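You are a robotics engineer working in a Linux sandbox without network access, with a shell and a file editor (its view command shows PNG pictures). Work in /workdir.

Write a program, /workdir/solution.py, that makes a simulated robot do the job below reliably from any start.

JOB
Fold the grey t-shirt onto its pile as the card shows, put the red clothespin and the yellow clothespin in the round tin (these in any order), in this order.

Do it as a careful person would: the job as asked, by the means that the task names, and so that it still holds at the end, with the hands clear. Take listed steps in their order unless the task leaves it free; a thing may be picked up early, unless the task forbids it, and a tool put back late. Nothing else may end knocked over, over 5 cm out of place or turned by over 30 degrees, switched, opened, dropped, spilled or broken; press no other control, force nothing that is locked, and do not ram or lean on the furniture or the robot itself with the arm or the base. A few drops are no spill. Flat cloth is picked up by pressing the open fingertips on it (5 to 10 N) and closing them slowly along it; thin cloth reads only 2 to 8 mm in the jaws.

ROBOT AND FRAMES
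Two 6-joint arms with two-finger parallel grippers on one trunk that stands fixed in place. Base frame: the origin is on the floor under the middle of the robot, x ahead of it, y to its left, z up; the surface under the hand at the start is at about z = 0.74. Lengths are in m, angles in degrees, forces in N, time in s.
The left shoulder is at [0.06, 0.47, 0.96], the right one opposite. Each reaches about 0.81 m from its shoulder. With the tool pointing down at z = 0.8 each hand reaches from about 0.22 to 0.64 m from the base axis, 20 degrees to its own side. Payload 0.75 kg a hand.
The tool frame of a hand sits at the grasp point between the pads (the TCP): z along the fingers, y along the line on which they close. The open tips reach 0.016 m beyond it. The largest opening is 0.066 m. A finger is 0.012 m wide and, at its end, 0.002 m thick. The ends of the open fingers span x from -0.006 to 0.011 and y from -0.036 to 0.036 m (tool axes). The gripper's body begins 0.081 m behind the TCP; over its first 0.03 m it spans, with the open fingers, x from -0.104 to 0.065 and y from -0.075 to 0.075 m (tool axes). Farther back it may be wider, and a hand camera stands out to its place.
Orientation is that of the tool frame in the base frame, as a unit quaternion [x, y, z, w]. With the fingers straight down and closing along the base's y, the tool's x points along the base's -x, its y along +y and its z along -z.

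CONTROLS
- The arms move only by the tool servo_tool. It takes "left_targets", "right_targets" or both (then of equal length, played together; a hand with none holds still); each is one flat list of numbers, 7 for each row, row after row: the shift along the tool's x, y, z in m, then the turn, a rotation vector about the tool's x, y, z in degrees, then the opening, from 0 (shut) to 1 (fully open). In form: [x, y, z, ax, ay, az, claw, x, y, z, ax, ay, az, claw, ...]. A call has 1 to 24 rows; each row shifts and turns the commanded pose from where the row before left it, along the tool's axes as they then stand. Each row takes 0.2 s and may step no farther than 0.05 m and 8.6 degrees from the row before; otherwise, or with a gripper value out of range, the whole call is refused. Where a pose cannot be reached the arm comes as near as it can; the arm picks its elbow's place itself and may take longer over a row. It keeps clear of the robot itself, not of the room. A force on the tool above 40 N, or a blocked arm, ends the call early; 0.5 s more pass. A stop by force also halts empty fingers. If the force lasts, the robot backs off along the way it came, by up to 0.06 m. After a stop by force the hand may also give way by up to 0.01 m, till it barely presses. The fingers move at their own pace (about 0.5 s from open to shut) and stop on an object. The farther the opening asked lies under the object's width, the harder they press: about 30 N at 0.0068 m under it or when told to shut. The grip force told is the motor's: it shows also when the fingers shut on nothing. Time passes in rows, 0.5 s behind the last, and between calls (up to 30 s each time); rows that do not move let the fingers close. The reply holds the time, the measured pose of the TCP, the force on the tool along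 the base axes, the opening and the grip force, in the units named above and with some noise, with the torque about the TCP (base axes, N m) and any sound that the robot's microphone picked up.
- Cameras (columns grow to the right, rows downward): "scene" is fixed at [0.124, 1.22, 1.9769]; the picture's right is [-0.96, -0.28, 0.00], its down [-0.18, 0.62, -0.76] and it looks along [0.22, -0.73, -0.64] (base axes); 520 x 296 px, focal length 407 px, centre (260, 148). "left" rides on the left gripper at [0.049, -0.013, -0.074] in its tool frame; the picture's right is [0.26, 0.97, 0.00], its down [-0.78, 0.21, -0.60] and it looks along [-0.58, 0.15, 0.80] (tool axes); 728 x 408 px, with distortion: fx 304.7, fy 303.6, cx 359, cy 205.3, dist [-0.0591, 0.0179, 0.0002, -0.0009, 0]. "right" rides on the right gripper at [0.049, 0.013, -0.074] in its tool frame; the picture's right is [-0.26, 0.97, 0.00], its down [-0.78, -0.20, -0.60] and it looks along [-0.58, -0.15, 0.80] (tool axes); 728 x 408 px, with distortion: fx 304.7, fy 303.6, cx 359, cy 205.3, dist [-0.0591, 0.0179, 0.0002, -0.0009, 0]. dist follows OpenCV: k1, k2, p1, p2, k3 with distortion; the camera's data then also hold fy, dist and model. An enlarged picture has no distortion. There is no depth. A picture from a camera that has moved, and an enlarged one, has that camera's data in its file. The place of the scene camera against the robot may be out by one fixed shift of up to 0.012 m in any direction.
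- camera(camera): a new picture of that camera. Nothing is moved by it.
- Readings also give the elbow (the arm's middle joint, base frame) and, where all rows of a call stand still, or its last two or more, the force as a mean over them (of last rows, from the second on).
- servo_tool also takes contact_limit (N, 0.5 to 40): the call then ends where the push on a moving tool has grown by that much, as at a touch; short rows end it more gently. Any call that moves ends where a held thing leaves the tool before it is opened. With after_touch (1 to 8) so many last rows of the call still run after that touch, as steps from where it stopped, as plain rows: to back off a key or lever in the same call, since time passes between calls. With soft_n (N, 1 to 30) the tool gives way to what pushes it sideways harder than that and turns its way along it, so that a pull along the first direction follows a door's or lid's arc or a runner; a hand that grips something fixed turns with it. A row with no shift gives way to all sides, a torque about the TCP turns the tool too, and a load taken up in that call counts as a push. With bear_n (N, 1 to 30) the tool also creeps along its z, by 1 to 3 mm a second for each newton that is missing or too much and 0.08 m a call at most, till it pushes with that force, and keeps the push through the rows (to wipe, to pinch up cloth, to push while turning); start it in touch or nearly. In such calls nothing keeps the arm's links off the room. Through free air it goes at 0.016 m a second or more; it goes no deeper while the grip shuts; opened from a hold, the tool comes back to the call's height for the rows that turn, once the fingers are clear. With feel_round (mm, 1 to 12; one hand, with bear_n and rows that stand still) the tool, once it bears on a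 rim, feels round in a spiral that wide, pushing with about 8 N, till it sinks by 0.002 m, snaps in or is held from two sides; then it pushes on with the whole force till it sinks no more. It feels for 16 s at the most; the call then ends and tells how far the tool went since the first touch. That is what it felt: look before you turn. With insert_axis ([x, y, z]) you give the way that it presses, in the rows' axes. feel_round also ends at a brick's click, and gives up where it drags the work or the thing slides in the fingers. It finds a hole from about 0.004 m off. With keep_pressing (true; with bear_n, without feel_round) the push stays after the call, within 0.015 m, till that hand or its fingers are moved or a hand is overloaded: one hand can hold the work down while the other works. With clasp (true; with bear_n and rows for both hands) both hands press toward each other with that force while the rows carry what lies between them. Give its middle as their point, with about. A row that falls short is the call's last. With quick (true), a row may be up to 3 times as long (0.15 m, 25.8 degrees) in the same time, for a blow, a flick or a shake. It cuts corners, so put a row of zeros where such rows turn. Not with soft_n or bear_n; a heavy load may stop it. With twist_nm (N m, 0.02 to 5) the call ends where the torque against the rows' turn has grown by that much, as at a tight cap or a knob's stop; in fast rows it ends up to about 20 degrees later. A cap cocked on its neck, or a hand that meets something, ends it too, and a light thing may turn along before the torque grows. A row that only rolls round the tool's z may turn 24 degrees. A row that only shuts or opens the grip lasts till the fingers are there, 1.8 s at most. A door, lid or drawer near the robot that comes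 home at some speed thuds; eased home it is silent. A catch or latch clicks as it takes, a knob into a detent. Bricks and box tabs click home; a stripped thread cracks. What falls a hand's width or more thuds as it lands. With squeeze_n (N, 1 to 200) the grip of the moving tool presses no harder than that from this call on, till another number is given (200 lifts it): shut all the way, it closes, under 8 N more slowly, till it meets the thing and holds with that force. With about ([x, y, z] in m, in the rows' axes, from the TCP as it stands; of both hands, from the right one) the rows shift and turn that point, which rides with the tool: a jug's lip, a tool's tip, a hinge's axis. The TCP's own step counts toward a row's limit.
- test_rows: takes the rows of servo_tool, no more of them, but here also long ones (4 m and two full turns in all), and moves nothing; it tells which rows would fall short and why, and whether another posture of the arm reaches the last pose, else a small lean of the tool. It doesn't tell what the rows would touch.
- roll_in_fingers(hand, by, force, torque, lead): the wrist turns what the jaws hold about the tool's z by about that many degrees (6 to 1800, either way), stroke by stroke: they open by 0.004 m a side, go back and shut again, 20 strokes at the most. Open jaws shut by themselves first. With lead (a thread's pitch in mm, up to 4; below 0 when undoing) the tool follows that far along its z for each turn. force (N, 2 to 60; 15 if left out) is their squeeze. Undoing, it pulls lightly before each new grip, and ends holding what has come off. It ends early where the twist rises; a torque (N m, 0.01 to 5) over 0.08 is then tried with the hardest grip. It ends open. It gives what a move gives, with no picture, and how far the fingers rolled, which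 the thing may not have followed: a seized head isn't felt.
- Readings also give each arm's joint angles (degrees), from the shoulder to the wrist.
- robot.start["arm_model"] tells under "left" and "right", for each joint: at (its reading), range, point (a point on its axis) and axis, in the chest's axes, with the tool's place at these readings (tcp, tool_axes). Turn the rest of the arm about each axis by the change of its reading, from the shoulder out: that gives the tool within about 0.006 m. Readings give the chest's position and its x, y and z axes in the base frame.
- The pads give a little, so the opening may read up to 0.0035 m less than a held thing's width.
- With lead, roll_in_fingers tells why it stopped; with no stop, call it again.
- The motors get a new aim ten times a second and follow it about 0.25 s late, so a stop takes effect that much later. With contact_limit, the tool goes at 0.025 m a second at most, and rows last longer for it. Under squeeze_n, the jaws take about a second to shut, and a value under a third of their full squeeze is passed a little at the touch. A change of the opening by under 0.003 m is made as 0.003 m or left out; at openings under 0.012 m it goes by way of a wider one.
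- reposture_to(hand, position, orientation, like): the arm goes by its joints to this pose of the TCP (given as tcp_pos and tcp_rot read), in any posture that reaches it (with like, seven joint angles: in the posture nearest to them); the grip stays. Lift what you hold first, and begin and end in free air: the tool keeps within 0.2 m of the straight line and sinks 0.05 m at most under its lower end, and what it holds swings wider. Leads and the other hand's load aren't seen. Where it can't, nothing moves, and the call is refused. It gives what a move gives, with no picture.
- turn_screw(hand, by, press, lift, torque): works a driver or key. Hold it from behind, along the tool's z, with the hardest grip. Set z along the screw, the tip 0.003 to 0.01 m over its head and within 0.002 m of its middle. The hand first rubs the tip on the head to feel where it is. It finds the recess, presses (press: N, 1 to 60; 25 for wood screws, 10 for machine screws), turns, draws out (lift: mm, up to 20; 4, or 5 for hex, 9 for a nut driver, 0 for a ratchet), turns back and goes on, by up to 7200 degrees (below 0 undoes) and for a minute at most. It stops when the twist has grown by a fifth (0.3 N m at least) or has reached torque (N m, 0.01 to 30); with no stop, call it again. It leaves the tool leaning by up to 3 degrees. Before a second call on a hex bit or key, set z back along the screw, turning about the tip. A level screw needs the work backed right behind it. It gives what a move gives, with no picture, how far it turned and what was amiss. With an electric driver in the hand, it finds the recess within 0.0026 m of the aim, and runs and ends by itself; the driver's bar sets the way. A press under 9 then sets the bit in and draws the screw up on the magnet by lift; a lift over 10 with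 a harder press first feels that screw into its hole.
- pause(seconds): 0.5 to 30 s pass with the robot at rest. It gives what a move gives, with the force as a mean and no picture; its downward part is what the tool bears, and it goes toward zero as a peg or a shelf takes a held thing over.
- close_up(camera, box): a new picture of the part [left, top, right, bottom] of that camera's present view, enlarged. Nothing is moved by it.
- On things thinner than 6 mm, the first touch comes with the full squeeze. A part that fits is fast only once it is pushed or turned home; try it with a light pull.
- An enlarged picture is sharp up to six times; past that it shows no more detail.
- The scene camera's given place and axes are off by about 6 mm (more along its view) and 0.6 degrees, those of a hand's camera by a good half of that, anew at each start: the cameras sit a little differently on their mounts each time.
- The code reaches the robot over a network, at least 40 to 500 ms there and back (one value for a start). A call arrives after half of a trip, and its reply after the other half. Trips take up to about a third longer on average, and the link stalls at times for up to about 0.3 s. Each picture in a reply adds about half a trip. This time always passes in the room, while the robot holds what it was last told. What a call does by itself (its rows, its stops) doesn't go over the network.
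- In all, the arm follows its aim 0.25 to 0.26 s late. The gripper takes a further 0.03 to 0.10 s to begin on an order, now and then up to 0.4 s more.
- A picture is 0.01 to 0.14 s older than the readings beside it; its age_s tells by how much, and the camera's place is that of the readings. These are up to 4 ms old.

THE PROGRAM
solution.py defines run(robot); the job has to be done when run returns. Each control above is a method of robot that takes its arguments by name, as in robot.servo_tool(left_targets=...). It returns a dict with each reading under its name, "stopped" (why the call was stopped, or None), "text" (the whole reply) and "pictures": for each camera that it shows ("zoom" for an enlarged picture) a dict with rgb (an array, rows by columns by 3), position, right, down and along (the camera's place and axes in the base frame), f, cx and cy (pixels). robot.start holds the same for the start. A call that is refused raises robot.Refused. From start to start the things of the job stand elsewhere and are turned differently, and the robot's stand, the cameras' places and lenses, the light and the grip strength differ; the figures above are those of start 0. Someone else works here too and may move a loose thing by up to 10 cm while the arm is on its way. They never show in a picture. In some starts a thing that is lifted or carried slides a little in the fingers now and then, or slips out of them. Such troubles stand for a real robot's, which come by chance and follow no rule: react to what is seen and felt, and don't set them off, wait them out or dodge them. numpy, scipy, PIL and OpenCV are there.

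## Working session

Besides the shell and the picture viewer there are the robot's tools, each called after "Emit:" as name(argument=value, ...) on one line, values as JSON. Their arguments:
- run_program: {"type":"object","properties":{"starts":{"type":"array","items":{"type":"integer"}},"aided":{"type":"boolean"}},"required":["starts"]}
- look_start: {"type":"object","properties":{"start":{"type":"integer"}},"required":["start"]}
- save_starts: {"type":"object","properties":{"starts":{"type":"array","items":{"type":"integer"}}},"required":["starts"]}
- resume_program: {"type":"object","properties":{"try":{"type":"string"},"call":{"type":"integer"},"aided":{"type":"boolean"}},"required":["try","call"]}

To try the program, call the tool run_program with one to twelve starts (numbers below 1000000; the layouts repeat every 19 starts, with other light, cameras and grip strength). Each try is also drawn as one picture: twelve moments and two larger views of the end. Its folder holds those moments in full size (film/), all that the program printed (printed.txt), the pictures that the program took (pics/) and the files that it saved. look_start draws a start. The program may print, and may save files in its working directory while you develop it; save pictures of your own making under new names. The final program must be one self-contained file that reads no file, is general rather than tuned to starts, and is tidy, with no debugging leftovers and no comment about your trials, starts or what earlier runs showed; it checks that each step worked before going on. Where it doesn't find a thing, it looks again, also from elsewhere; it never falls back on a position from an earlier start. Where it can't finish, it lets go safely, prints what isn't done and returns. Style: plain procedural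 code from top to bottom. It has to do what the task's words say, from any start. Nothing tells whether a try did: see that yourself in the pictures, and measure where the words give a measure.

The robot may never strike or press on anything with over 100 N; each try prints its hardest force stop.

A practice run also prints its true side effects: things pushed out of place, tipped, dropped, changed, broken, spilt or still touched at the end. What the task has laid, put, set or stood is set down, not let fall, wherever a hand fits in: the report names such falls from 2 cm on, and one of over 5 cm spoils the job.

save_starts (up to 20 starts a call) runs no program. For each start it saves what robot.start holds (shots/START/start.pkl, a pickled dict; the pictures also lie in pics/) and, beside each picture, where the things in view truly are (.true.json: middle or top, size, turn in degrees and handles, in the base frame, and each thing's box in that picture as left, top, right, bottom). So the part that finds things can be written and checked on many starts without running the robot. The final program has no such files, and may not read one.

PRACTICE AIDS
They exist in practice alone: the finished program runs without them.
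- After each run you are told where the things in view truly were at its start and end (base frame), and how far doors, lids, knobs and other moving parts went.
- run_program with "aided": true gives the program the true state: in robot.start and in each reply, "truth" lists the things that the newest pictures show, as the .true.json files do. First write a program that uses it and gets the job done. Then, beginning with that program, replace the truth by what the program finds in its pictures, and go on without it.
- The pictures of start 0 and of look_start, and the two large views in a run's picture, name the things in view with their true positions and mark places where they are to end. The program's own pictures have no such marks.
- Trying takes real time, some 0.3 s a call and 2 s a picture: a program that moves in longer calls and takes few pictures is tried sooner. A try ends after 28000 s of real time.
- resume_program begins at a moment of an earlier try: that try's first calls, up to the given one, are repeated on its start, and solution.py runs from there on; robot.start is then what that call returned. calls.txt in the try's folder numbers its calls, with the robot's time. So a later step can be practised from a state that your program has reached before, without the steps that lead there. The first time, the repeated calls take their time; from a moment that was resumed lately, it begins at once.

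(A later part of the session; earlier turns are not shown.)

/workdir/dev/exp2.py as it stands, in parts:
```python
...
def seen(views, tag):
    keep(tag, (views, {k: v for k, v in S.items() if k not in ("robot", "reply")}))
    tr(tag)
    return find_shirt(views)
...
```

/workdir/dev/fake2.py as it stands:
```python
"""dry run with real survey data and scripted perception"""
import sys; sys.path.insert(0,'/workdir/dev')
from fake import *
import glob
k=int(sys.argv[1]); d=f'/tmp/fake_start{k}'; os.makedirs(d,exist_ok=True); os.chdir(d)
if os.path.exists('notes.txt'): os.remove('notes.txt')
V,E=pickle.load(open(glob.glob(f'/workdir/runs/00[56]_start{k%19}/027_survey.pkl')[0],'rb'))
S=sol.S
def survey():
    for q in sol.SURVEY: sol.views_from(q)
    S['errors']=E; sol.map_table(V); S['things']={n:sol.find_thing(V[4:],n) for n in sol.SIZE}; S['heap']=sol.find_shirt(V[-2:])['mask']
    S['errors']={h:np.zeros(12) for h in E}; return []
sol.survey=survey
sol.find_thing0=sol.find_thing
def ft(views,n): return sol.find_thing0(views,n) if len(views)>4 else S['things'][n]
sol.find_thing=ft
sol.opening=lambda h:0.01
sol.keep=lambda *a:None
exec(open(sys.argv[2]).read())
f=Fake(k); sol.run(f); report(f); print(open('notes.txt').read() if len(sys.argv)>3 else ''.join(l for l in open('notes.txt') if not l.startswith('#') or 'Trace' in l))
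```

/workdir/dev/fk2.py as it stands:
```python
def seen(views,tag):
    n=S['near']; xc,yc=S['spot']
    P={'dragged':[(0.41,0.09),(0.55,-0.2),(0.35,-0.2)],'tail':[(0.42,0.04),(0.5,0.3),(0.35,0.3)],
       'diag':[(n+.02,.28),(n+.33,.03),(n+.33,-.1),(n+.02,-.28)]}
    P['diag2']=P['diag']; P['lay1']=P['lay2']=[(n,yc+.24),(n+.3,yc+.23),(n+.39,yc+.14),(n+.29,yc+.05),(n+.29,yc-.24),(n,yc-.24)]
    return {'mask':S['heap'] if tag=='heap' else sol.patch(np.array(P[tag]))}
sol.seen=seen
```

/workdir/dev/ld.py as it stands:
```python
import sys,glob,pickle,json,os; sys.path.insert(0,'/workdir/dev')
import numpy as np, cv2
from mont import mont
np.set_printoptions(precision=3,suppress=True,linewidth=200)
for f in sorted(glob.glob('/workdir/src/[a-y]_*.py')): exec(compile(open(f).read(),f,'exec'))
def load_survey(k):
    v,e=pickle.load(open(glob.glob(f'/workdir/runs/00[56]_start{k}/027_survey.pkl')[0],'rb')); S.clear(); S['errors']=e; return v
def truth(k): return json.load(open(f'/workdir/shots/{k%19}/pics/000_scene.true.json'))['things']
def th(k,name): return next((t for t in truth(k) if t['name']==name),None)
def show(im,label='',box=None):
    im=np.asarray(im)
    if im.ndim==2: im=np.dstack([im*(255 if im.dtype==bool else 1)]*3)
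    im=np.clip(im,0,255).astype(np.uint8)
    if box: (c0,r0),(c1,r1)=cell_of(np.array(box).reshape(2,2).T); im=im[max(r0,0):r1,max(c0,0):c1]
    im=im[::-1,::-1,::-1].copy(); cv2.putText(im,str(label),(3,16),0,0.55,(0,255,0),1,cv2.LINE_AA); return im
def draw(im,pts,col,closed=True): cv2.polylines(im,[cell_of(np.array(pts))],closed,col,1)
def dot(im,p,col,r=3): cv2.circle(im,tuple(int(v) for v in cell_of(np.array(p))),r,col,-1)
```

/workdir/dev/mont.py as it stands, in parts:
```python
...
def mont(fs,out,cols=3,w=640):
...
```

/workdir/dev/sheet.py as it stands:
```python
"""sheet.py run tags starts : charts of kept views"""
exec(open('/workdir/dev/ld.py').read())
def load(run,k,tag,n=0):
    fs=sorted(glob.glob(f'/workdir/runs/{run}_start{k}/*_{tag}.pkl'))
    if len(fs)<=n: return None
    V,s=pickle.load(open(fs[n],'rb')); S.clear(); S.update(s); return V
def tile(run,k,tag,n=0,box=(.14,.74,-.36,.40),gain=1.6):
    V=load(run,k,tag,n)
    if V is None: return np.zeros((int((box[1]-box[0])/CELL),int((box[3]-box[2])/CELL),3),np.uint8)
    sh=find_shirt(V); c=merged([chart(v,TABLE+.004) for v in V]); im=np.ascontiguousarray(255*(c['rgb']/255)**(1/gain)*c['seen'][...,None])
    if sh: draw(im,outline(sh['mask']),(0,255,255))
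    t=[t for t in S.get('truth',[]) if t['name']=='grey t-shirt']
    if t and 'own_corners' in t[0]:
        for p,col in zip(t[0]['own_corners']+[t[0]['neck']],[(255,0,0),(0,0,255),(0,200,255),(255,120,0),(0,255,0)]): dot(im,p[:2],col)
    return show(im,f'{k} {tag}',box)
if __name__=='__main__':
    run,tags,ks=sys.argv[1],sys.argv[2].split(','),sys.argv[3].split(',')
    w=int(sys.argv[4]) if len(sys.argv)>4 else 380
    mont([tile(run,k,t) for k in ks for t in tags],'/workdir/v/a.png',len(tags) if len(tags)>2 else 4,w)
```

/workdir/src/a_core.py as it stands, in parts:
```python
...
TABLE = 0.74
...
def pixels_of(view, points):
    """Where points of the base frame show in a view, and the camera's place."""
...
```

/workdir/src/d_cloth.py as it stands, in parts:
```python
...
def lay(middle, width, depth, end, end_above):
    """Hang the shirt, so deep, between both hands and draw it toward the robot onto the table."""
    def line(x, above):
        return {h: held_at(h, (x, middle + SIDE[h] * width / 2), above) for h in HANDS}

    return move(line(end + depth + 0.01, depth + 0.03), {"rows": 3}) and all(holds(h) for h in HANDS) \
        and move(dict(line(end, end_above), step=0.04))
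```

View /workdir/v/a.png

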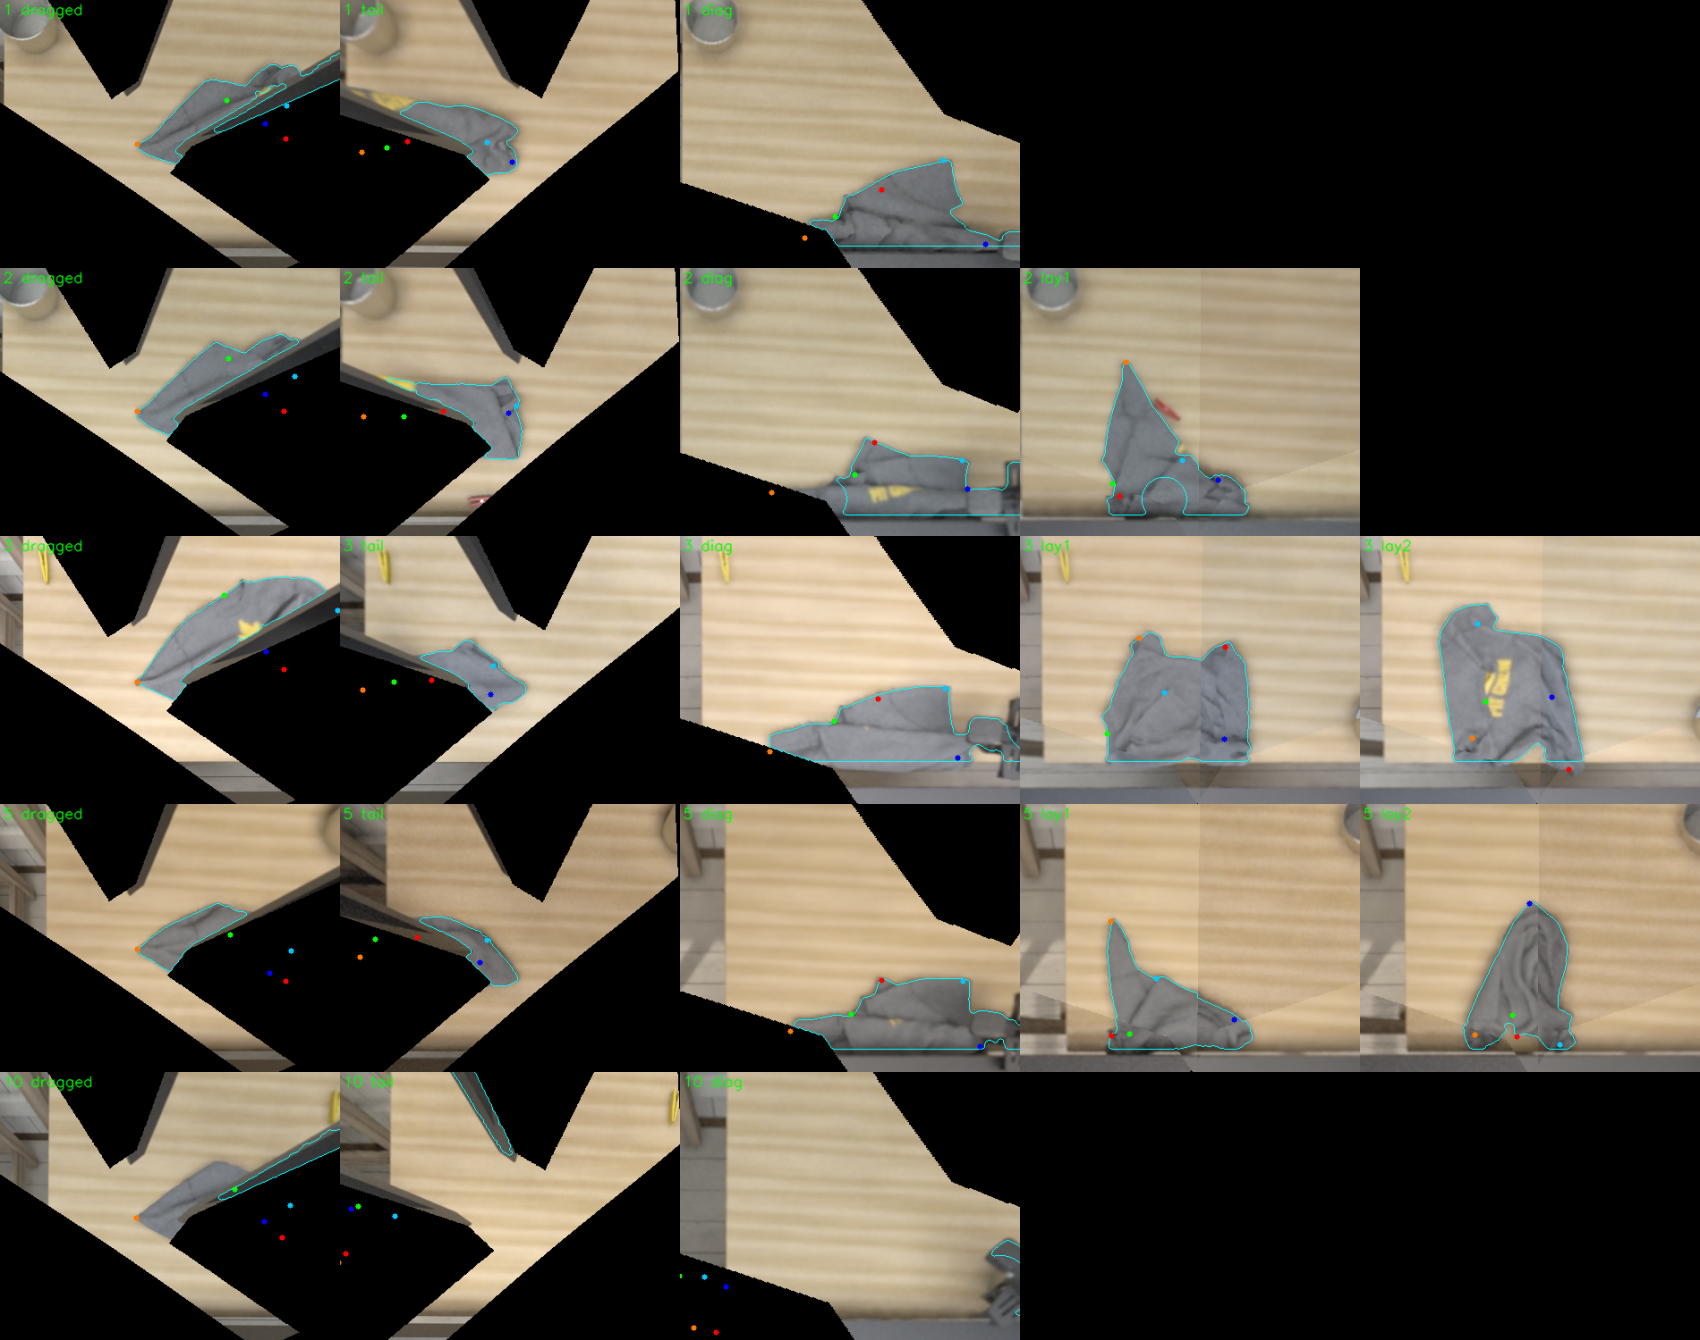

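```bash
cd /workdir; cat > dev/tl.py <<'E'
import pickle,sys,numpy as np
L=pickle.load(open(f'/workdir/runs/{sys.argv[1]}/log.pkl','rb')); a0,a1=int(sys.argv[2]),int(sys.argv[3]); pt=0
for i,(n,a,r,t) in enumerate(L,1):
    if a0<=i<=a1:
        rows=len(a.get('left_targets',a.get('right_targets',[])))//7
        hs=''.join(h[0] for h in('left','right') if h+'_targets' in a)
        print(i,n[:6],hs,rows,'t %.1f'%r['t'],'extra %.1f'%(r['t']-pt-rows*.2),'real %.0f'%t,*[f"{h[0]} {np.round(r[h+'_tcp_pos'],3)} {r[h+'_opening']} {r[h+'_grasp_force']}" for h in('left','right') if h+'_targets' in a],(r['stopped'] or '')[:70])
    pt=r['t']
E
python3 dev/tl.py 007_start11 64 114; python3 dev/tl.py 007_start10 95 112; grep hemA runs/007_start10/notes.txt | cut -c1-220
```

```text
#97 t=170 real=233 heap hemA hemB slvB slvA [[0.382, -0.37, 0.746], [0.418, -0.329, 0.742], [0.444, -0.394, 0.741], [0.47, -0.216, 0.747]] neck [0.488, -0.33, 0.742] open 0.2 top 0.82
#103 t=196 real=445 dragged hemA hemB slvB slvA [[0.369, -0.232, 0.745], [0.404, -0.192, 0.742], [0.441, -0.25, 0.741], [0.412, 0.094, 0.741]] neck [0.476, -0.126, 0.742] open 0.34 top 0.806
#107 t=207 real=536 hang hemA hemB slvB slvA [[0.46, -0.033, 1.011], [0.432, -0.124, 0.96], [0.405, -0.119, 1.069], [0.385, 0.031, 1.183]] neck [0.485, -0.077, 1.283] open 0.1 top 1.372
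#109 t=211 real=571 tail hemA hemB slvB slvA [[0.332, 0.385, 0.738], [0.432, 0.374, 0.651], [0.416, 0.277, 0.744], [0.311, 0.402, 0.946]] neck [0.439, 0.359, 0.952] open 0.11 top 1.084
#113 t=219 real=635 diag laid hemA hemB slvB slvA [[0.496, 0.358, 0.823], [0.582, 0.313, 0.74], [0.571, 0.233, 0.839], [0.463, 0.364, 1.026]] neck [0.589, 0.31, 1.048] open 0.11 top 1.172
#117 t=235 real=916 diag hemA hemB slvB slvA [[0.156, 0.318, 0.002], [0.258, 0.296, 0.001], [0.279, 0.344, 0.001], [0.166, 0.369, 0.001]] neck [0.282, 0.399, 0.005] open 0.24 top 0.075
#119 t=240 real=924 diag2 hemA hemB slvB slvA [[0.156, 0.318, 0.002], [0.258, 0.296, 0.001], [0.279, 0.344, 0.001], [0.166, 0.369, 0.001]] neck [0.282, 0.399, 0.005] open 0.24 top 0.075Traceback (most recent call last):
  File "/workdir/dev/tl.py", line 8, in <module>
    pt=r['t']
       ~^^^^^
KeyError: 't'
Traceback (most recent call last):
  File "/workdir/dev/tl.py", line 8, in <module>
    pt=r['t']
       ~^^^^^
KeyError: 't'
```

View /workdir/runs/007_start10/film.png

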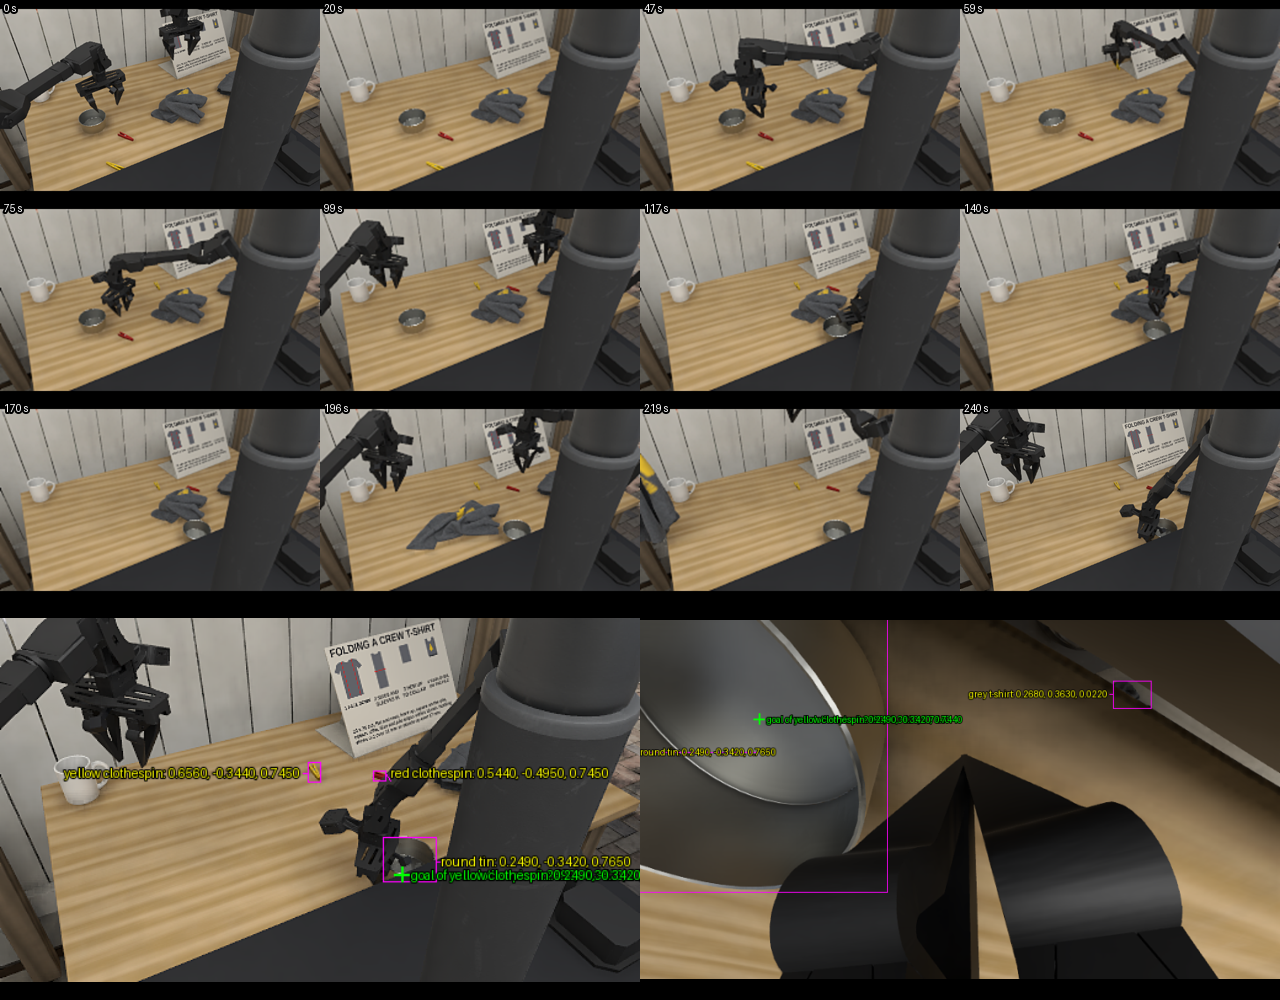

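```bash
cd /workdir; sed -i "s/^for i,(n,a,r,t) in enumerate(L,1):/for i,(n,a,r,t) in enumerate(L,1):\n    if 't' not in r:\n        if a0<=i<=a1: print(i,n,'real %.0f'%t)\n        continue/" dev/tl.py; python3 dev/tl.py 007_start11 64 114; sed -n 64,114p runs/007_start11/calls.txt | tr '\n' ';'
```

```text
64 servo_ l 17 t 116.0 extra 0.6 real 3 l [0.586 0.352 0.983] 0.0395 0.0 
65 camera real 2
66 servo_ lr 14 t 119.8 extra 1.0 real 4 l [0.231 0.229 1.367] 0.0655 0.1 r [ 0.242 -0.223  1.359] 0.0641 0.1 
67 camera real 1
68 camera real 1
69 servo_ r 21 t 125.5 extra 1.5 real 10 r [ 0.599 -0.148  0.776] 0.0259 0.0 
70 servo_ r 12 t 129.8 extra 1.9 real 40 r [ 0.598 -0.146  0.777] 0.003 32.7 
71 servo_ lr 16 t 133.7 extra 0.7 real 48 l [0.289 0.395 1.102] 0.0395 0.1 r [0.411 0.07  0.773] 0.003 33.4 
72 servo_ r 7 t 136.2 extra 1.1 real 22 r [0.405 0.062 0.882] 0.03 0.0 
73 servo_ lr 12 t 139.4 extra 0.8 real 3 l [0.378 0.097 1.056] 0.0395 0.2 r [ 0.3   -0.355  1.048] 0.039 0.1 
74 camera real 2
75 servo_ l 7 t 141.8 extra 1.0 real 2 l [0.41  0.065 0.785] 0.0261 0.2 
76 servo_ l 12 t 146.5 extra 2.3 real 65 l [0.404 0.072 0.78 ] 0.0029 33.3 
77 servo_ l 16 t 150.4 extra 0.7 real 52 l [ 0.424 -0.046  1.344] 0.0029 33.2 
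78 camera real 3
79 servo_ lr 14 t 154.2 extra 1.0 real 35 l [0.395 0.324 1.06 ] 0.0029 32.6 r [ 0.358 -0.049  1.058] 0.039 0.2 
80 camera real 3
81 servo_ r 8 t 156.9 extra 1.1 real 25 r [0.379 0.025 0.781] 0.0261 0.1 
82 servo_ r 12 t 170.8 extra 11.5 real 96 r [0.373 0.021 0.778] 0.0 0.0 stopped in row 12 (right hand): the held thing left the tool; the comm
83 servo_ r 6 t 172.7 extra 0.7 real 13 r [0.377 0.025 0.784] 0.0424 0.2 
84 servo_ r 12 t 176.8 extra 1.7 real 37 r [0.372 0.019 0.778] 0.0032 33.0 
85 servo_ lr 15 t 180.5 extra 0.7 real 42 l [0.627 0.278 1.147] 0.0029 33.0 r [ 0.628 -0.258  1.143] 0.0032 33.1 
86 servo_ lr 13 t 184.0 extra 0.9 real 93 l [0.262 0.277 0.841] 0.0029 32.6 r [ 0.262 -0.264  0.842] 0.0032 33.6 
87 camera real 6
88 servo_ lr 2 t 185.5 extra 1.1 real 38 l [0.316 0.276 0.775] 0.0029 32.9 r [ 0.314 -0.258  0.774] 0.0032 33.1 
89 servo_ l 7 t 187.6 extra 0.7 real 54 l [0.313 0.277 0.893] 0.0298 0.0 
90 servo_ l 22 t 192.7 extra 0.7 real 122 l [0.226 0.226 1.372] 0.0658 0.0 
91 camera real 6
92 servo_ l 16 t 196.9 extra 1.0 real 79 l [0.439 0.111 1.08 ] 0.0398 0.1 
93 camera real 6
94 servo_ l 12 t 200.4 extra 1.1 real 78 l [0.474 0.074 0.79 ] 0.0278 0.1 
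95 servo_ l 12 t 208.5 extra 5.7 real 181 l [0.468 0.077 0.78 ] 0.003 15.8 
96 servo_ lr 17 t 212.7 extra 0.8 real 93 l [0.716 0.224 1.215] 0.0029 15.6 r [ 0.705 -0.124  1.207] 0.0031 33.4 
97 servo_ lr 15 t 216.4 extra 0.7 real 55 l [0.272 0.218 0.832] 0.0029 15.2 r [ 0.269 -0.134  0.831] 0.003 33.4 
98 camera real 3
99 servo_ lr 2 t 217.8 extra 1.0 real 13 l [0.32  0.224 0.771] 0.0029 15.3 r [ 0.314 -0.142  0.773] 0.003 33.0 
100 servo_ lr 7 t 220.1 extra 0.9 real 19 l [0.315 0.225 0.896] 0.0299 0.1 r [ 0.318 -0.143  0.889] 0.03 0.1 
101 servo_ lr 13 t 223.6 extra 0.9 real 7 l [0.271 0.221 1.163] 0.0489 0.1 r [ 0.271 -0.189  1.15 ] 0.0501 0.0 
102 servo_ lr 12 t 226.6 extra 0.6 real 3 l [0.227 0.227 1.37 ] 0.0649 0.2 r [ 0.238 -0.228  1.358] 0.066 0.1 
103 camera real 2
104 camera real 1
105 servo_ lr 16 t 231.2 extra 1.4 real 4 l [0.504 0.213 0.788] 0.0265 0.1 r [ 0.496 -0.14   0.788] 0.0261 0.1 
106 servo_ lr 12 t 235.9 extra 2.3 real 35 l [0.495 0.218 0.782] 0.0034 24.9 r [ 0.489 -0.141  0.776] 0.0021 33.2 
107 servo_ lr 14 t 239.4 extra 0.7 real 25 l [0.717 0.22  1.214] 0.0032 24.5 r [ 0.709 -0.127  1.215] 0.002 33.1 
108 servo_ lr 15 t 243.1 extra 0.7 real 30 l [0.277 0.213 0.834] 0.0031 24.3 r [ 0.277 -0.132  0.831] 0.002 32.8 
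109 camera real 3
110 servo_ lr 2 t 244.4 extra 0.9 real 13 l [0.32  0.22  0.774] 0.0031 24.4 r [ 0.32  -0.138  0.773] 0.002 33.0 
111 servo_ lr 7 t 247.1 extra 1.3 real 12 l [0.317 0.219 0.895] 0.0302 0.1 r [ 0.32  -0.144  0.887] 0.03 0.1 
112 servo_ lr 15 t 250.8 extra 0.7 real 3 l [0.229 0.229 1.37 ] 0.066 0.1 r [ 0.236 -0.227  1.36 ] 0.0659 0.1 
113 camera real 1
114 camera real 1
64 116.0 s servo_tool;65 116.2 s camera;66 119.8 s servo_tool;67 120.0 s camera;68 120.3 s camera;69 125.5 s servo_tool;70 129.8 s servo_tool;71 133.7 s servo_tool;72 136.2 s servo_tool;73 139.4 s servo_tool;74 139.6 s camera;75 141.8 s servo_tool;76 146.5 s servo_tool;77 150.4 s servo_tool;78 150.6 s camera;79 154.2 s servo_tool;80 154.4 s camera;81 156.9 s servo_tool;82 170.8 s servo_tool;83 172.7 s servo_tool;84 176.8 s servo_tool;85 180.5 s servo_tool;86 184.0 s servo_tool;87 184.2 s camera;88 185.5 s servo_tool;89 187.6 s servo_tool;90 192.7 s servo_tool;91 192.8 s camera;92 196.9 s servo_tool;93 197.1 s camera;94 200.4 s servo_tool;95 208.5 s servo_tool;96 212.7 s servo_tool;97 216.4 s servo_tool;98 216.6 s camera;99 217.8 s servo_tool;100 220.1 s servo_tool;101 223.6 s servo_tool;102 226.6 s servo_tool;103 226.8 s camera;104 227.1 s camera;105 231.2 s servo_tool;106 235.9 s servo_tool;107 239.4 s servo_tool;108 243.1 s servo_tool;109 243.3 s camera;110 244.4 s servo_tool;111 247.1 s servo_tool;112 250.8 s servo_tool;113 250.9 s camera;114 251.2 s camera;
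```

```bash
cd /workdir
cat > dev/big.py <<'E'
import sys; sys.path.insert(0,'/workdir/dev')
from sheet import *
def fine(V,box,z=TABLE+.004,res=0.0007):
    X,Y=np.meshgrid(np.arange(box[1],box[0],-res),np.arange(box[3],box[2],-res),indexing='ij'); P=np.dstack([X,Y,X*0+z]); best=np.full(X.shape,9.); out=np.zeros(X.shape+(3,),np.uint8)
    for v in V:
        px,place=pixels_of(v,P); sl=np.hypot(X-place[0],Y-place[1])/(place[2]-z); ok=(cv2.remap(v['clear'],px,None,cv2.INTER_NEAREST)>0)&(sl<best)
        out[ok]=cv2.remap(v['picture']['rgb'],px,None,cv2.INTER_CUBIC)[ok]; best[ok]=sl[ok]
    out=(255*(out/255)**0.6).astype(np.uint8)[...,::-1].copy()
    for x in np.arange(np.ceil(box[0]/.05)*.05,box[1],.05):
        for y in np.arange(np.ceil(box[2]/.05)*.05,box[3],.05): cv2.circle(out,(int((box[3]-y)/res),int((box[1]-x)/res)),1,(0,0,255),-1)
        cv2.putText(out,'%.2f'%x,(0,int((box[1]-x)/res)+4),0,.4,(255,0,0),1)
    for y in np.arange(np.ceil(box[2]/.05)*.05,box[3],.05): cv2.putText(out,'%.2f'%y,(int((box[3]-y)/res)-14,10),0,.4,(255,0,0),1)
    return out
if __name__=='__main__':
    ims=[]
    for a in sys.argv[1:]:
        r,k,t,*n=a.split(':'); ims.append(fine(load(r,k,t,int(n[0]) if n else 0),(.18,.72,-.3,.34)))
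    mont(ims,'/workdir/v/a.png',2,ims[0].shape[1])
E
python3 dev/big.py 007:11:lay2 007:11:diag 007:0:diag 007:6:lay2
```

```text
(no output)
```

View /workdir/v/a.png

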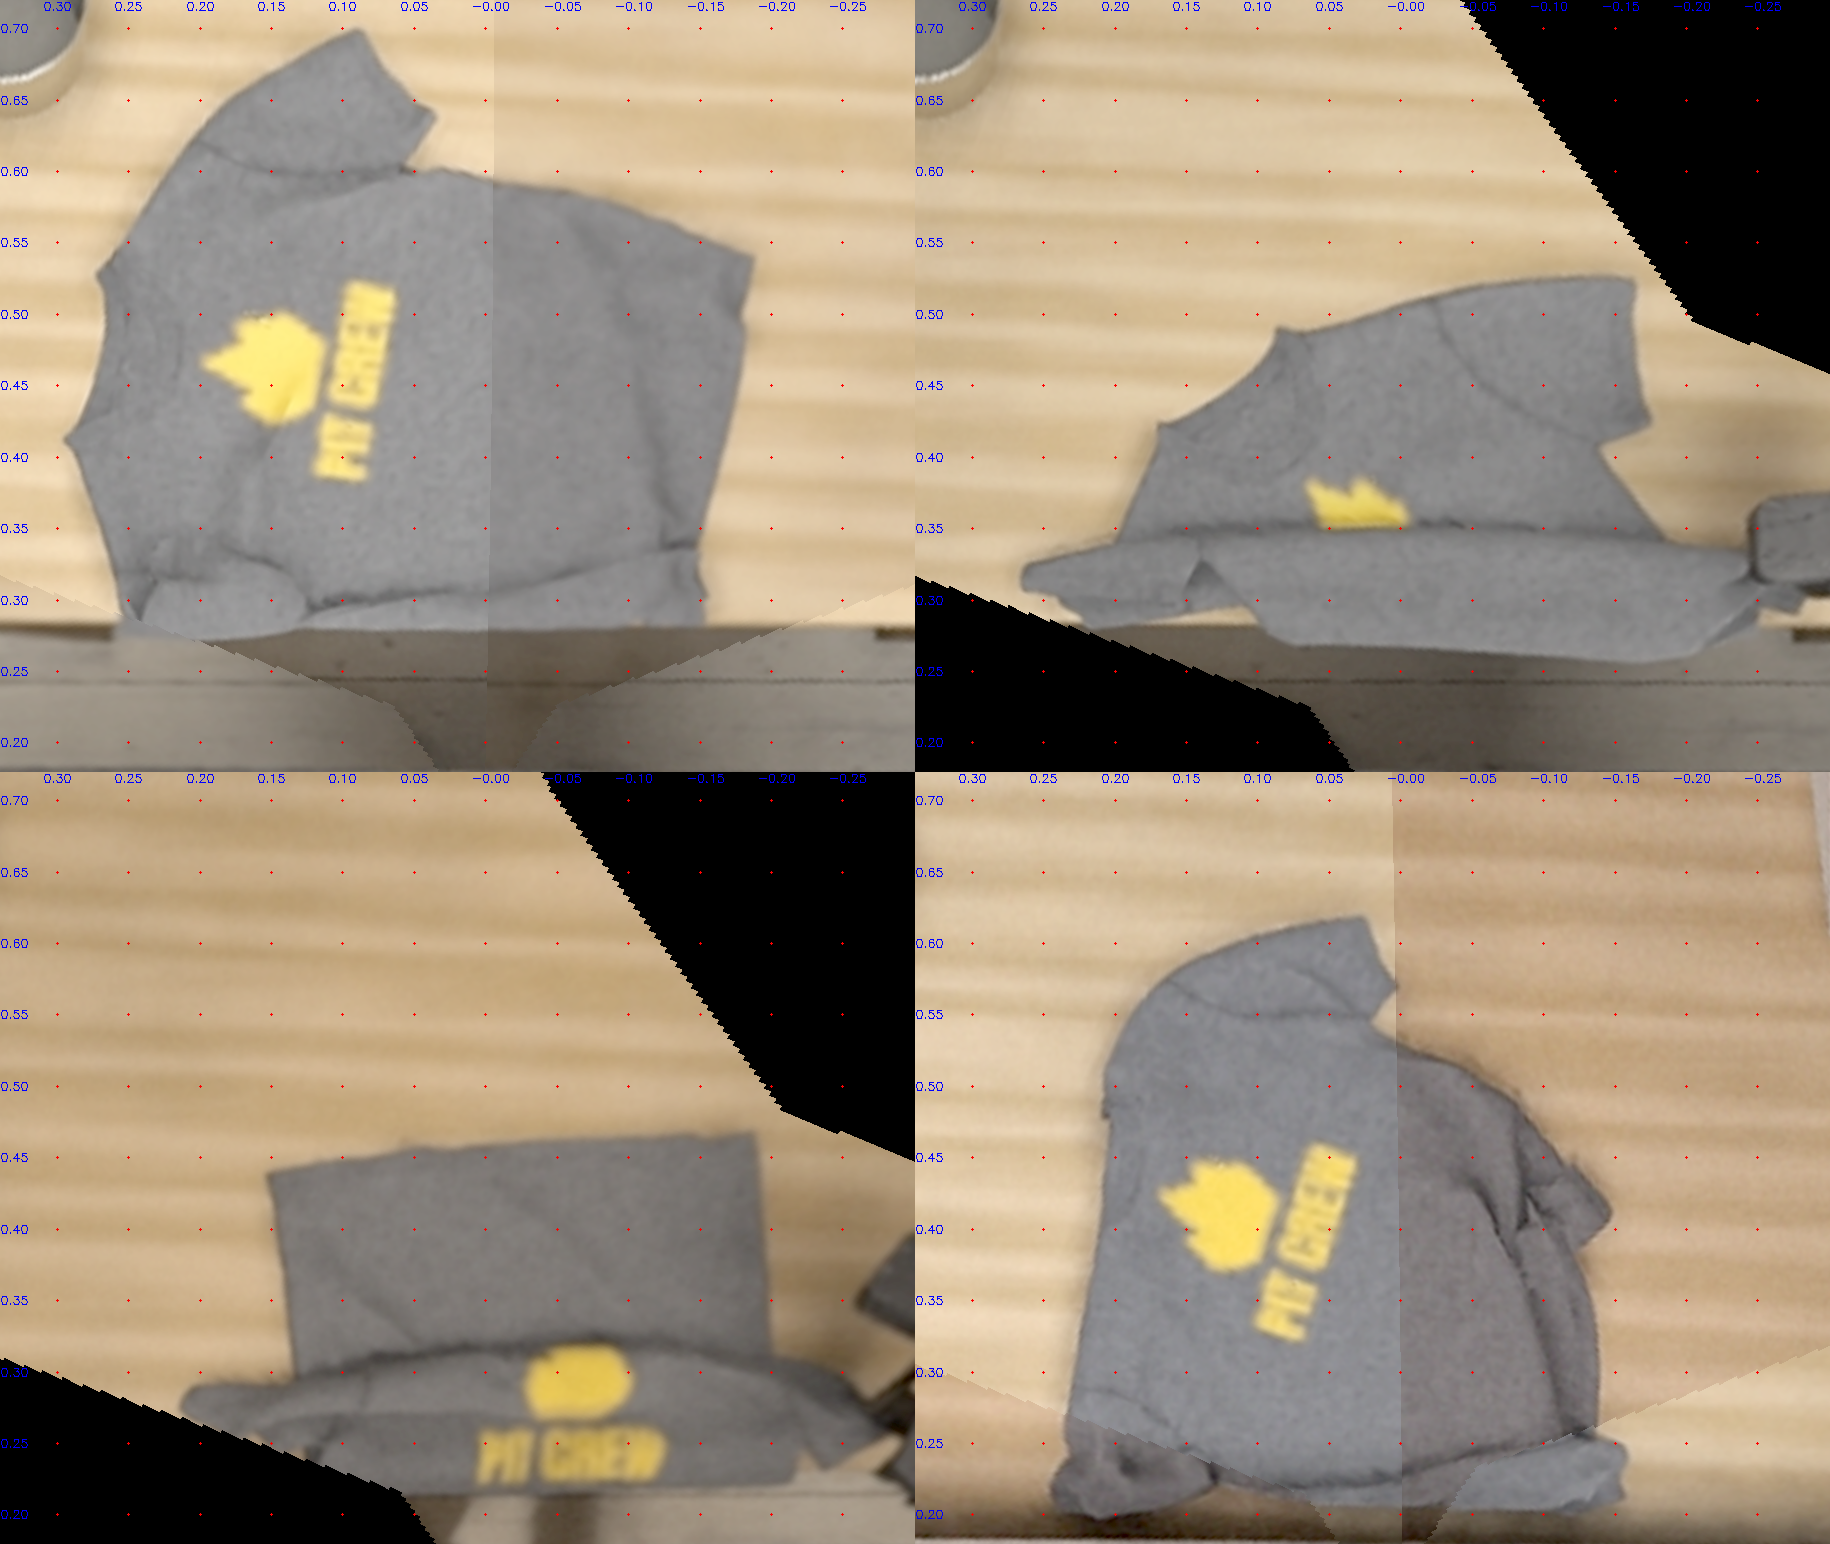

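```bash
cd /workdir; python3 - <<'E'
import pickle,glob,re,numpy as np
from scipy.spatial.transform import Rotation as Ro
np.set_printoptions(precision=3,suppress=True,linewidth=200)
for f in sorted(glob.glob('runs/007_start*/log.pkl')):
  L=pickle.load(open(f,'rb')); seen=set()
  for i,(n,a,r,t) in enumerate(L,1):
    for l in r.get('text','').split('\n'):
        if 'out of reach' in l:
            h=l.split()[0]; p=np.array(r[h+'_tcp_pos']); R=Ro.from_quat(r[h+'_tcp_rot']).as_matrix()
            key=(h,*np.round(p,2))
            if key in seen: continue
            seen.add(key)
            print(f[9:16],i,h[0],p,'z',R[:,2],'x',R[:,0],'back',p-.1*R[:,2],re.findall(r'\((.*)\)',l)[0][-75:])
E
grep -n "yellow\|red" runs/007_start4/notes.txt | cut -c1-200; python3 dev/tl.py 007_start4 31 112 | cut -c1-110
```

```text
start1/ 92 l [0.183 0.279 0.853] z [ 0.043 -0.006 -0.999] x [-0.133  0.991 -0.011] back [0.179 0.28  0.953] w 13: the arm would meet the robot's body; short by 0.017 m and 0.0 degrees
start1/ 92 r [ 0.183 -0.255  0.851] z [ 0.094  0.018 -0.995] x [-0.03  -0.999 -0.021] back [ 0.174 -0.257  0.95 ] w 13: the arm would meet the robot's body; short by 0.015 m and 1.0 degrees
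start1/ 94 r [ 0.19  -0.256  0.831] z [ 0.081  0.006 -0.997] x [-0.021 -1.    -0.008] back [ 0.182 -0.256  0.931] ow 1: the arm would meet the robot's body; short by 0.009 m and 0.0 degrees
start10 63 r [ 0.247 -0.374  0.803] z [ 0.335 -0.059 -0.94 ] x [ 0.93  -0.141  0.34 ] back [ 0.214 -0.369  0.897] ow 1: the arm would meet the robot's body; short by 0.008 m and 0.0 degrees
start10 69 r [ 0.222 -0.278  0.793] z [-0.017  0.007 -1.   ] x [-0.777 -0.629  0.009] back [ 0.224 -0.278  0.893] ow 3: the arm would meet the robot's body; short by 0.008 m and 0.0 degrees
start10 75 r [ 0.22  -0.278  0.795] z [-0.029  0.002 -1.   ] x [-0.767 -0.641  0.02 ] back [ 0.223 -0.278  0.895] ow 2: the arm would meet the robot's body; short by 0.004 m and 0.0 degrees
start2/ 36 l [0.246 0.156 0.764] z [-0.003 -0.019 -1.   ] x [-0.165  0.986 -0.018] back [0.246 0.158 0.864] ow 3: the arm would meet the robot's body; short by 0.003 m and 0.0 degrees
start2/ 64 r [0.223 0.081 0.784] z [-0.028  0.014 -1.   ] x [ 0.097 -0.995 -0.017] back [0.225 0.079 0.884] ow 1: the arm would meet the robot's body; short by 0.005 m and 0.0 degrees
start2/ 69 r [0.221 0.077 0.795] z [-0.035 -0.    -0.999] x [ 0.099 -0.995 -0.003] back [0.224 0.077 0.895] ow 3: the arm would meet the robot's body; short by 0.013 m and 0.0 degrees
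start2/ 75 r [0.219 0.082 0.799] z [-0.034  0.01  -0.999] x [ 0.087 -0.996 -0.013] back [0.223 0.081 0.899] ow 3: the arm would meet the robot's body; short by 0.016 m and 0.0 degrees
start2/ 135 l [0.182 0.28  0.855] z [ 0.015 -0.029 -0.999] x [-0.128  0.991 -0.03 ] back [0.18  0.283 0.955] ow 13: the arm would meet the robot's body; short by 0.03 m and 1.0 degrees
start2/ 135 r [ 0.183 -0.254  0.852] z [-0.009  0.035 -0.999] x [-0.028 -0.999 -0.035] back [ 0.184 -0.258  0.952] w 13: the arm would meet the robot's body; short by 0.025 m and 1.0 degrees
start2/ 149 l [0.192 0.171 0.842] z [ 0.008 -0.048 -0.999] x [-0.737 -0.676  0.027] back [0.191 0.176 0.942] w 15: the arm would meet the robot's body; short by 0.015 m and 1.0 degrees
start2/ 149 r [ 0.186 -0.09   0.839] z [-0.016  0.037 -0.999] x [-0.031 -0.999 -0.036] back [ 0.188 -0.093  0.939] w 15: the arm would meet the robot's body; short by 0.019 m and 2.0 degrees
start5/ 107 l [0.183 0.28  0.85 ] z [ 0.061 -0.007 -0.998] x [-0.09   0.996 -0.013] back [0.177 0.281 0.95 ] w 13: the arm would meet the robot's body; short by 0.014 m and 0.0 degrees
start5/ 107 r [ 0.184 -0.26   0.851] z [ 0.027 -0.004 -1.   ] x [-0.196 -0.981 -0.001] back [ 0.182 -0.26   0.951] w 13: the arm would meet the robot's body; short by 0.017 m and 1.0 degrees
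start5/ 118 l [0.199 0.162 0.832] z [ 0.06  -0.001 -0.998] x [-0.896 -0.44  -0.053] back [0.193 0.162 0.932] w 15: the arm would meet the robot's body; short by 0.017 m and 2.0 degrees
start5/ 118 r [ 0.191 -0.077  0.832] z [ 0.027 -0.004 -1.   ] x [-0.204 -0.979 -0.001] back [ 0.188 -0.077  0.932] w 15: the arm would meet the robot's body; short by 0.016 m and 2.0 degrees
start5/ 120 l [0.21  0.166 0.791] z [ 0.033  0.026 -0.999] x [-0.905 -0.423 -0.041] back [0.207 0.163 0.891] row 2: the arm would meet the robot's body; short by 0.03 m and 1.0 degrees
start5/ 129 l [0.194 0.114 0.835] z [ 0.065 -0.019 -0.998] x [-0.994  0.091 -0.067] back [0.187 0.116 0.935] ow 15: the arm would meet the robot's body; short by 0.01 m and 1.0 degrees
start5/ 129 r [ 0.188 -0.035  0.832] z [ 0.027  0.005 -1.   ] x [ 0.934 -0.356  0.024] back [ 0.185 -0.035  0.932] w 15: the arm would meet the robot's body; short by 0.013 m and 2.0 degrees
start6/ 78 l [0.187 0.279 0.852] z [-0.021 -0.055 -0.998] x [-0.537  0.843 -0.035] back [0.189 0.285 0.952] w 13: the arm would meet the robot's body; short by 0.012 m and 0.0 degrees
start6/ 78 r [ 0.187 -0.256  0.846] z [ 0.047  0.03  -0.998] x [ 0.071 -0.997 -0.027] back [ 0.182 -0.259  0.945] w 13: the arm would meet the robot's body; short by 0.008 m and 0.0 degrees
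start6/ 89 l [0.194 0.204 0.834] z [-0.047 -0.039 -0.998] x [-0.556 -0.829  0.059] back [0.199 0.208 0.934] ow 15: the arm would meet the robot's body; short by 0.01 m and 1.0 degrees
start6/ 89 r [ 0.191 -0.118  0.832] z [ 0.03   0.024 -0.999] x [ 0.068 -0.997 -0.022] back [ 0.188 -0.121  0.932] w 15: the arm would meet the robot's body; short by 0.007 m and 1.0 degrees
start6/ 101 l [0.192 0.206 0.829] z [-0.05  -0.033 -0.998] x [-0.137  0.99  -0.026] back [0.197 0.209 0.929] w 15: the arm would meet the robot's body; short by 0.006 m and 1.0 degrees
1:#30 t=32 real=68 missing [] {'tin': (array([0.521, 0.016]), 0.0), 'red': (array([0.3461, 0.1154]), -101.92544518835403), 'yellow': (array([ 0.4123, -0.1176]), 6.802270280193261)} 0.2180000000000001 
2:#112 t=192 real=259 parked {'tin': (array([ 0.387, -0.457]), 0.0), 'red': (array([ 0.5804, -0.5374]), -105.04519491874981), 'yellow': (array([ 0.48, -0.16]), 6.753733418551633)}
11:#131 t=254 real=1052 STOP servo_tool stopped in row 13 (right hand): the held thing left the tool; the commanded pose is now the measured one t: 253.6 left_tcp_pos: [0.2547, 0.242, 0.8799] left_tcp
31 servo_ r 20 t 44.3 extra 8.7 real 8 r [0.302 0.037 0.997] 0.0401 0.0 
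32 camera real 2
33 servo_ r 21 t 49.6 extra 1.1 real 5 r [0.341 0.118 0.887] 0.0401 0.1 
34 servo_ r 3 t 51.0 extra 0.8 real 2 r [0.342 0.118 0.784] 0.0401 0.1 
35 servo_ r 5 t 53.1 extra 1.1 real 2 r [0.34  0.117 0.763] 0.0136 33.0 
36 servo_ r 15 t 56.8 extra 0.7 real 5 r [ 0.436 -0.136  0.858] 0.0136 32.8 
37 servo_ r 15 t 60.5 extra 0.7 real 5 r [ 0.584 -0.543  0.863] 0.0136 32.9 
38 servo_ r 5 t 62.1 extra 0.6 real 2 r [ 0.59  -0.546  0.79 ] 0.0136 33.0 
39 servo_ r 6 t 64.0 extra 0.7 real 3 r [ 0.587 -0.544  0.76 ] 0.0136 33.1 
40 servo_ r 6 t 66.1 extra 0.9 real 2 r [ 0.576 -0.561  0.883] 0.0394 0.0 
41 servo_ r 15 t 69.8 extra 0.7 real 3 r [ 0.565 -0.533  1.01 ] 0.0394 0.0 
42 camera real 2
43 servo_ r 12 t 73.3 extra 1.1 real 3 r [ 0.398 -0.125  1.009] 0.0394 0.1 
44 camera real 1
45 servo_ r 5 t 75.3 extra 1.0 real 2 r [ 0.42  -0.105  0.892] 0.0394 0.1 
46 servo_ r 3 t 76.7 extra 0.8 real 2 r [ 0.42  -0.104  0.786] 0.0394 0.0 
47 servo_ r 5 t 78.8 extra 1.1 real 2 r [ 0.42  -0.105  0.76 ] 0.0133 33.0 
48 servo_ r 4 t 80.3 extra 0.7 real 3 r [ 0.442 -0.132  0.77 ] 0.0133 32.9 
49 servo_ r 5 t 82.0 extra 0.7 real 2 r [ 0.448 -0.127  0.76 ] 0.0133 32.6 
50 servo_ r 6 t 84.1 extra 0.9 real 3 r [ 0.448 -0.13   0.891] 0.0394 0.0 
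51 servo_ r 7 t 86.2 extra 0.7 real 2 r [ 0.426 -0.149  1.002] 0.0394 0.1 
52 camera real 1
53 servo_ r 5 t 88.2 extra 1.0 real 2 r [ 0.449 -0.128  0.891] 0.0394 0.1 
54 servo_ r 3 t 89.5 extra 0.7 real 2 r [ 0.45  -0.127  0.784] 0.0394 0.0 
55 servo_ r 5 t 91.7 extra 1.2 real 2 r [ 0.446 -0.128  0.76 ] 0.0133 32.9 
56 servo_ r 3 t 93.0 extra 0.7 real 2 r [ 0.463 -0.155  0.767] 0.0133 32.5 
57 servo_ r 5 t 94.7 extra 0.7 real 2 r [ 0.47  -0.147  0.76 ] 0.0133 32.6 
58 servo_ r 6 t 96.7 extra 0.8 real 2 r [ 0.468 -0.148  0.89 ] 0.0401 0.0 
59 servo_ r 6 t 98.6 extra 0.7 real 2 r [ 0.445 -0.169  1.002] 0.0401 0.1 
60 camera real 1
61 servo_ r 4 t 100.6 extra 1.2 real 2 r [ 0.474 -0.145  0.891] 0.0401 0.1 
62 servo_ r 3 t 101.9 extra 0.7 real 2 r [ 0.474 -0.146  0.785] 0.0401 0.0 
63 servo_ r 5 t 104.1 extra 1.2 real 2 r [ 0.472 -0.146  0.761] 0.0133 33.2 
64 servo_ r 3 t 105.4 extra 0.7 real 2 r [ 0.485 -0.153  0.778] 0.0133 33.0 
65 servo_ r 5 t 107.1 extra 0.7 real 2 r [ 0.489 -0.148  0.761] 0.0133 33.4 
66 servo_ r 6 t 109.2 extra 0.9 real 2 r [ 0.489 -0.148  0.888] 0.0401 0.1 
67 servo_ r 6 t 111.1 extra 0.7 real 1 r [ 0.466 -0.166  1.011] 0.0401 0.1 
68 camera real 1
69 servo_ r 4 t 112.9 extra 1.0 real 1 r [ 0.49  -0.148  0.883] 0.0401 0.0 
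70 servo_ r 3 t 114.2 extra 0.7 real 2 r [ 0.492 -0.146  0.785] 0.0401 0.0 
71 servo_ r 5 t 116.4 extra 1.2 real 2 r [ 0.49  -0.148  0.761] 0.0133 33.1 
72 servo_ r 3 t 117.7 extra 0.7 real 2 r [ 0.486 -0.151  0.768] 0.0133 33.0 
73 servo_ r 5 t 119.4 extra 0.7 real 2 r [ 0.489 -0.148  0.761] 0.0133 33.4 
74 servo_ r 6 t 121.5 extra 0.9 real 2 r [ 0.487 -0.149  0.89 ] 0.0391 0.2 
75 servo_ r 6 t 123.5 extra 0.8 real 2 r [ 0.465 -0.167  1.011] 0.0391 0.1 
76 camera real 1
77 servo_ r 4 t 125.3 extra 1.0 real 1 r [ 0.489 -0.149  0.887] 0.0391 0.0 
78 servo_ r 3 t 126.6 extra 0.7 real 1 r [ 0.492 -0.146  0.786] 0.0391 0.0 
79 servo_ r 5 t 128.8 extra 1.2 real 3 r [ 0.49  -0.148  0.76 ] 0.0133 32.9 
80 servo_ r 3 t 130.1 extra 0.7 real 2 r [ 0.486 -0.151  0.767] 0.0133 33.1 
81 servo_ r 5 t 131.8 extra 0.7 real 2 r [ 0.488 -0.149  0.76 ] 0.0133 33.2 
82 servo_ r 6 t 133.9 extra 0.9 real 2 r [ 0.488 -0.149  0.887] 0.0398 0.1 
83 servo_ r 6 t 135.8 extra 0.7 real 2 r [ 0.464 -0.169  1.009] 0.0398 0.1 
84 camera real 1
85 servo_ r 4 t 137.6 extra 1.0 real 2 r [ 0.489 -0.15   0.887] 0.0398 0.2 
86 servo_ r 3 t 138.9 extra 0.7 real 1 r [ 0.49  -0.148  0.784] 0.0398 0.1 
87 servo_ r 5 t 141.1 extra 1.2 real 2 r [ 0.488 -0.149  0.76 ] 0.0133 32.4 
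88 servo_ r 3 t 142.3 extra 0.6 real 2 r [ 0.482 -0.153  0.764] 0.0133 33.0 
89 servo_ r 5 t 144.1 extra 0.8 real 2 r [ 0.49  -0.147  0.76 ] 0.0133 33.7 
90 servo_ r 6 t 146.1 extra 0.8 real 2 r [ 0.49  -0.149  0.888] 0.0394 0.1 
91 servo_ r 8 t 148.5 extra 0.8 real 2 r [ 0.311 -0.421  1.045] 0.0394 0.1 
92 servo_ l 18 t 152.8 extra 0.7 real 4 l [0.45  0.09  0.999] 0.0411 0.0 
93 camera real 1
94 servo_ l 9 t 155.7 extra 1.1 real 2 l [0.302 0.419 1.05 ] 0.0411 0.0 
95 servo_ r 11 t 158.6 extra 0.7 real 2 r [ 0.458 -0.044  0.996] 0.0394 0.1 
96 camera real 2
97 servo_ r 16 t 162.9 extra 1.1 real 3 r [0.472 0.01  0.885] 0.0394 0.0 
98 servo_ r 3 t 164.2 extra 0.7 real 1 r [0.475 0.011 0.808] 0.0394 0.0 
99 servo_ r 5 t 166.1 extra 0.9 real 2 r [0.469 0.004 0.769] 0.0031 33.0 
100 servo_ r 12 t 169.2 extra 0.7 real 5 r [ 0.254 -0.194  0.801] 0.0027 32.7 
101 servo_ r 5 t 170.9 extra 0.7 real 3 r [ 0.252 -0.19   0.783] 0.0031 33.0 
102 servo_ r 6 t 173.1 extra 1.0 real 2 r [ 0.252 -0.206  0.92 ] 0.0401 0.0 
103 servo_ r 19 t 177.6 extra 0.7 real 5 r [ 0.289 -0.196  1.009] 0.0401 0.1 
104 camera real 2
105 servo_ r 4 t 179.5 extra 1.1 real 2 r [ 0.281 -0.125  0.89 ] 0.0401 0.1 
106 servo_ r 3 t 180.8 extra 0.7 real 2 r [ 0.28  -0.123  0.808] 0.0401 0.1 
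107 servo_ r 5 t 183.0 extra 1.2 real 2 r [ 0.276 -0.123  0.785] 0.0024 32.8 
108 servo_ r 12 t 186.1 extra 0.7 real 5 r [ 0.36  -0.406  0.8  ] 0.002 33.0 
109 servo_ r 5 t 187.8 extra 0.7 real 2 r [ 0.366 -0.406  0.786] 0.0024 32.8 
110 servo_ r 6 t 189.9 extra 0.9 real 2 r [ 0.361 -0.412  0.922] 0.0394 0.0 
111 servo_ r 6 t 191.8 extra 0.7 real 2 r [ 0.36  -0.46   1.006] 0.0394 0.0 
112 camera real 2
```

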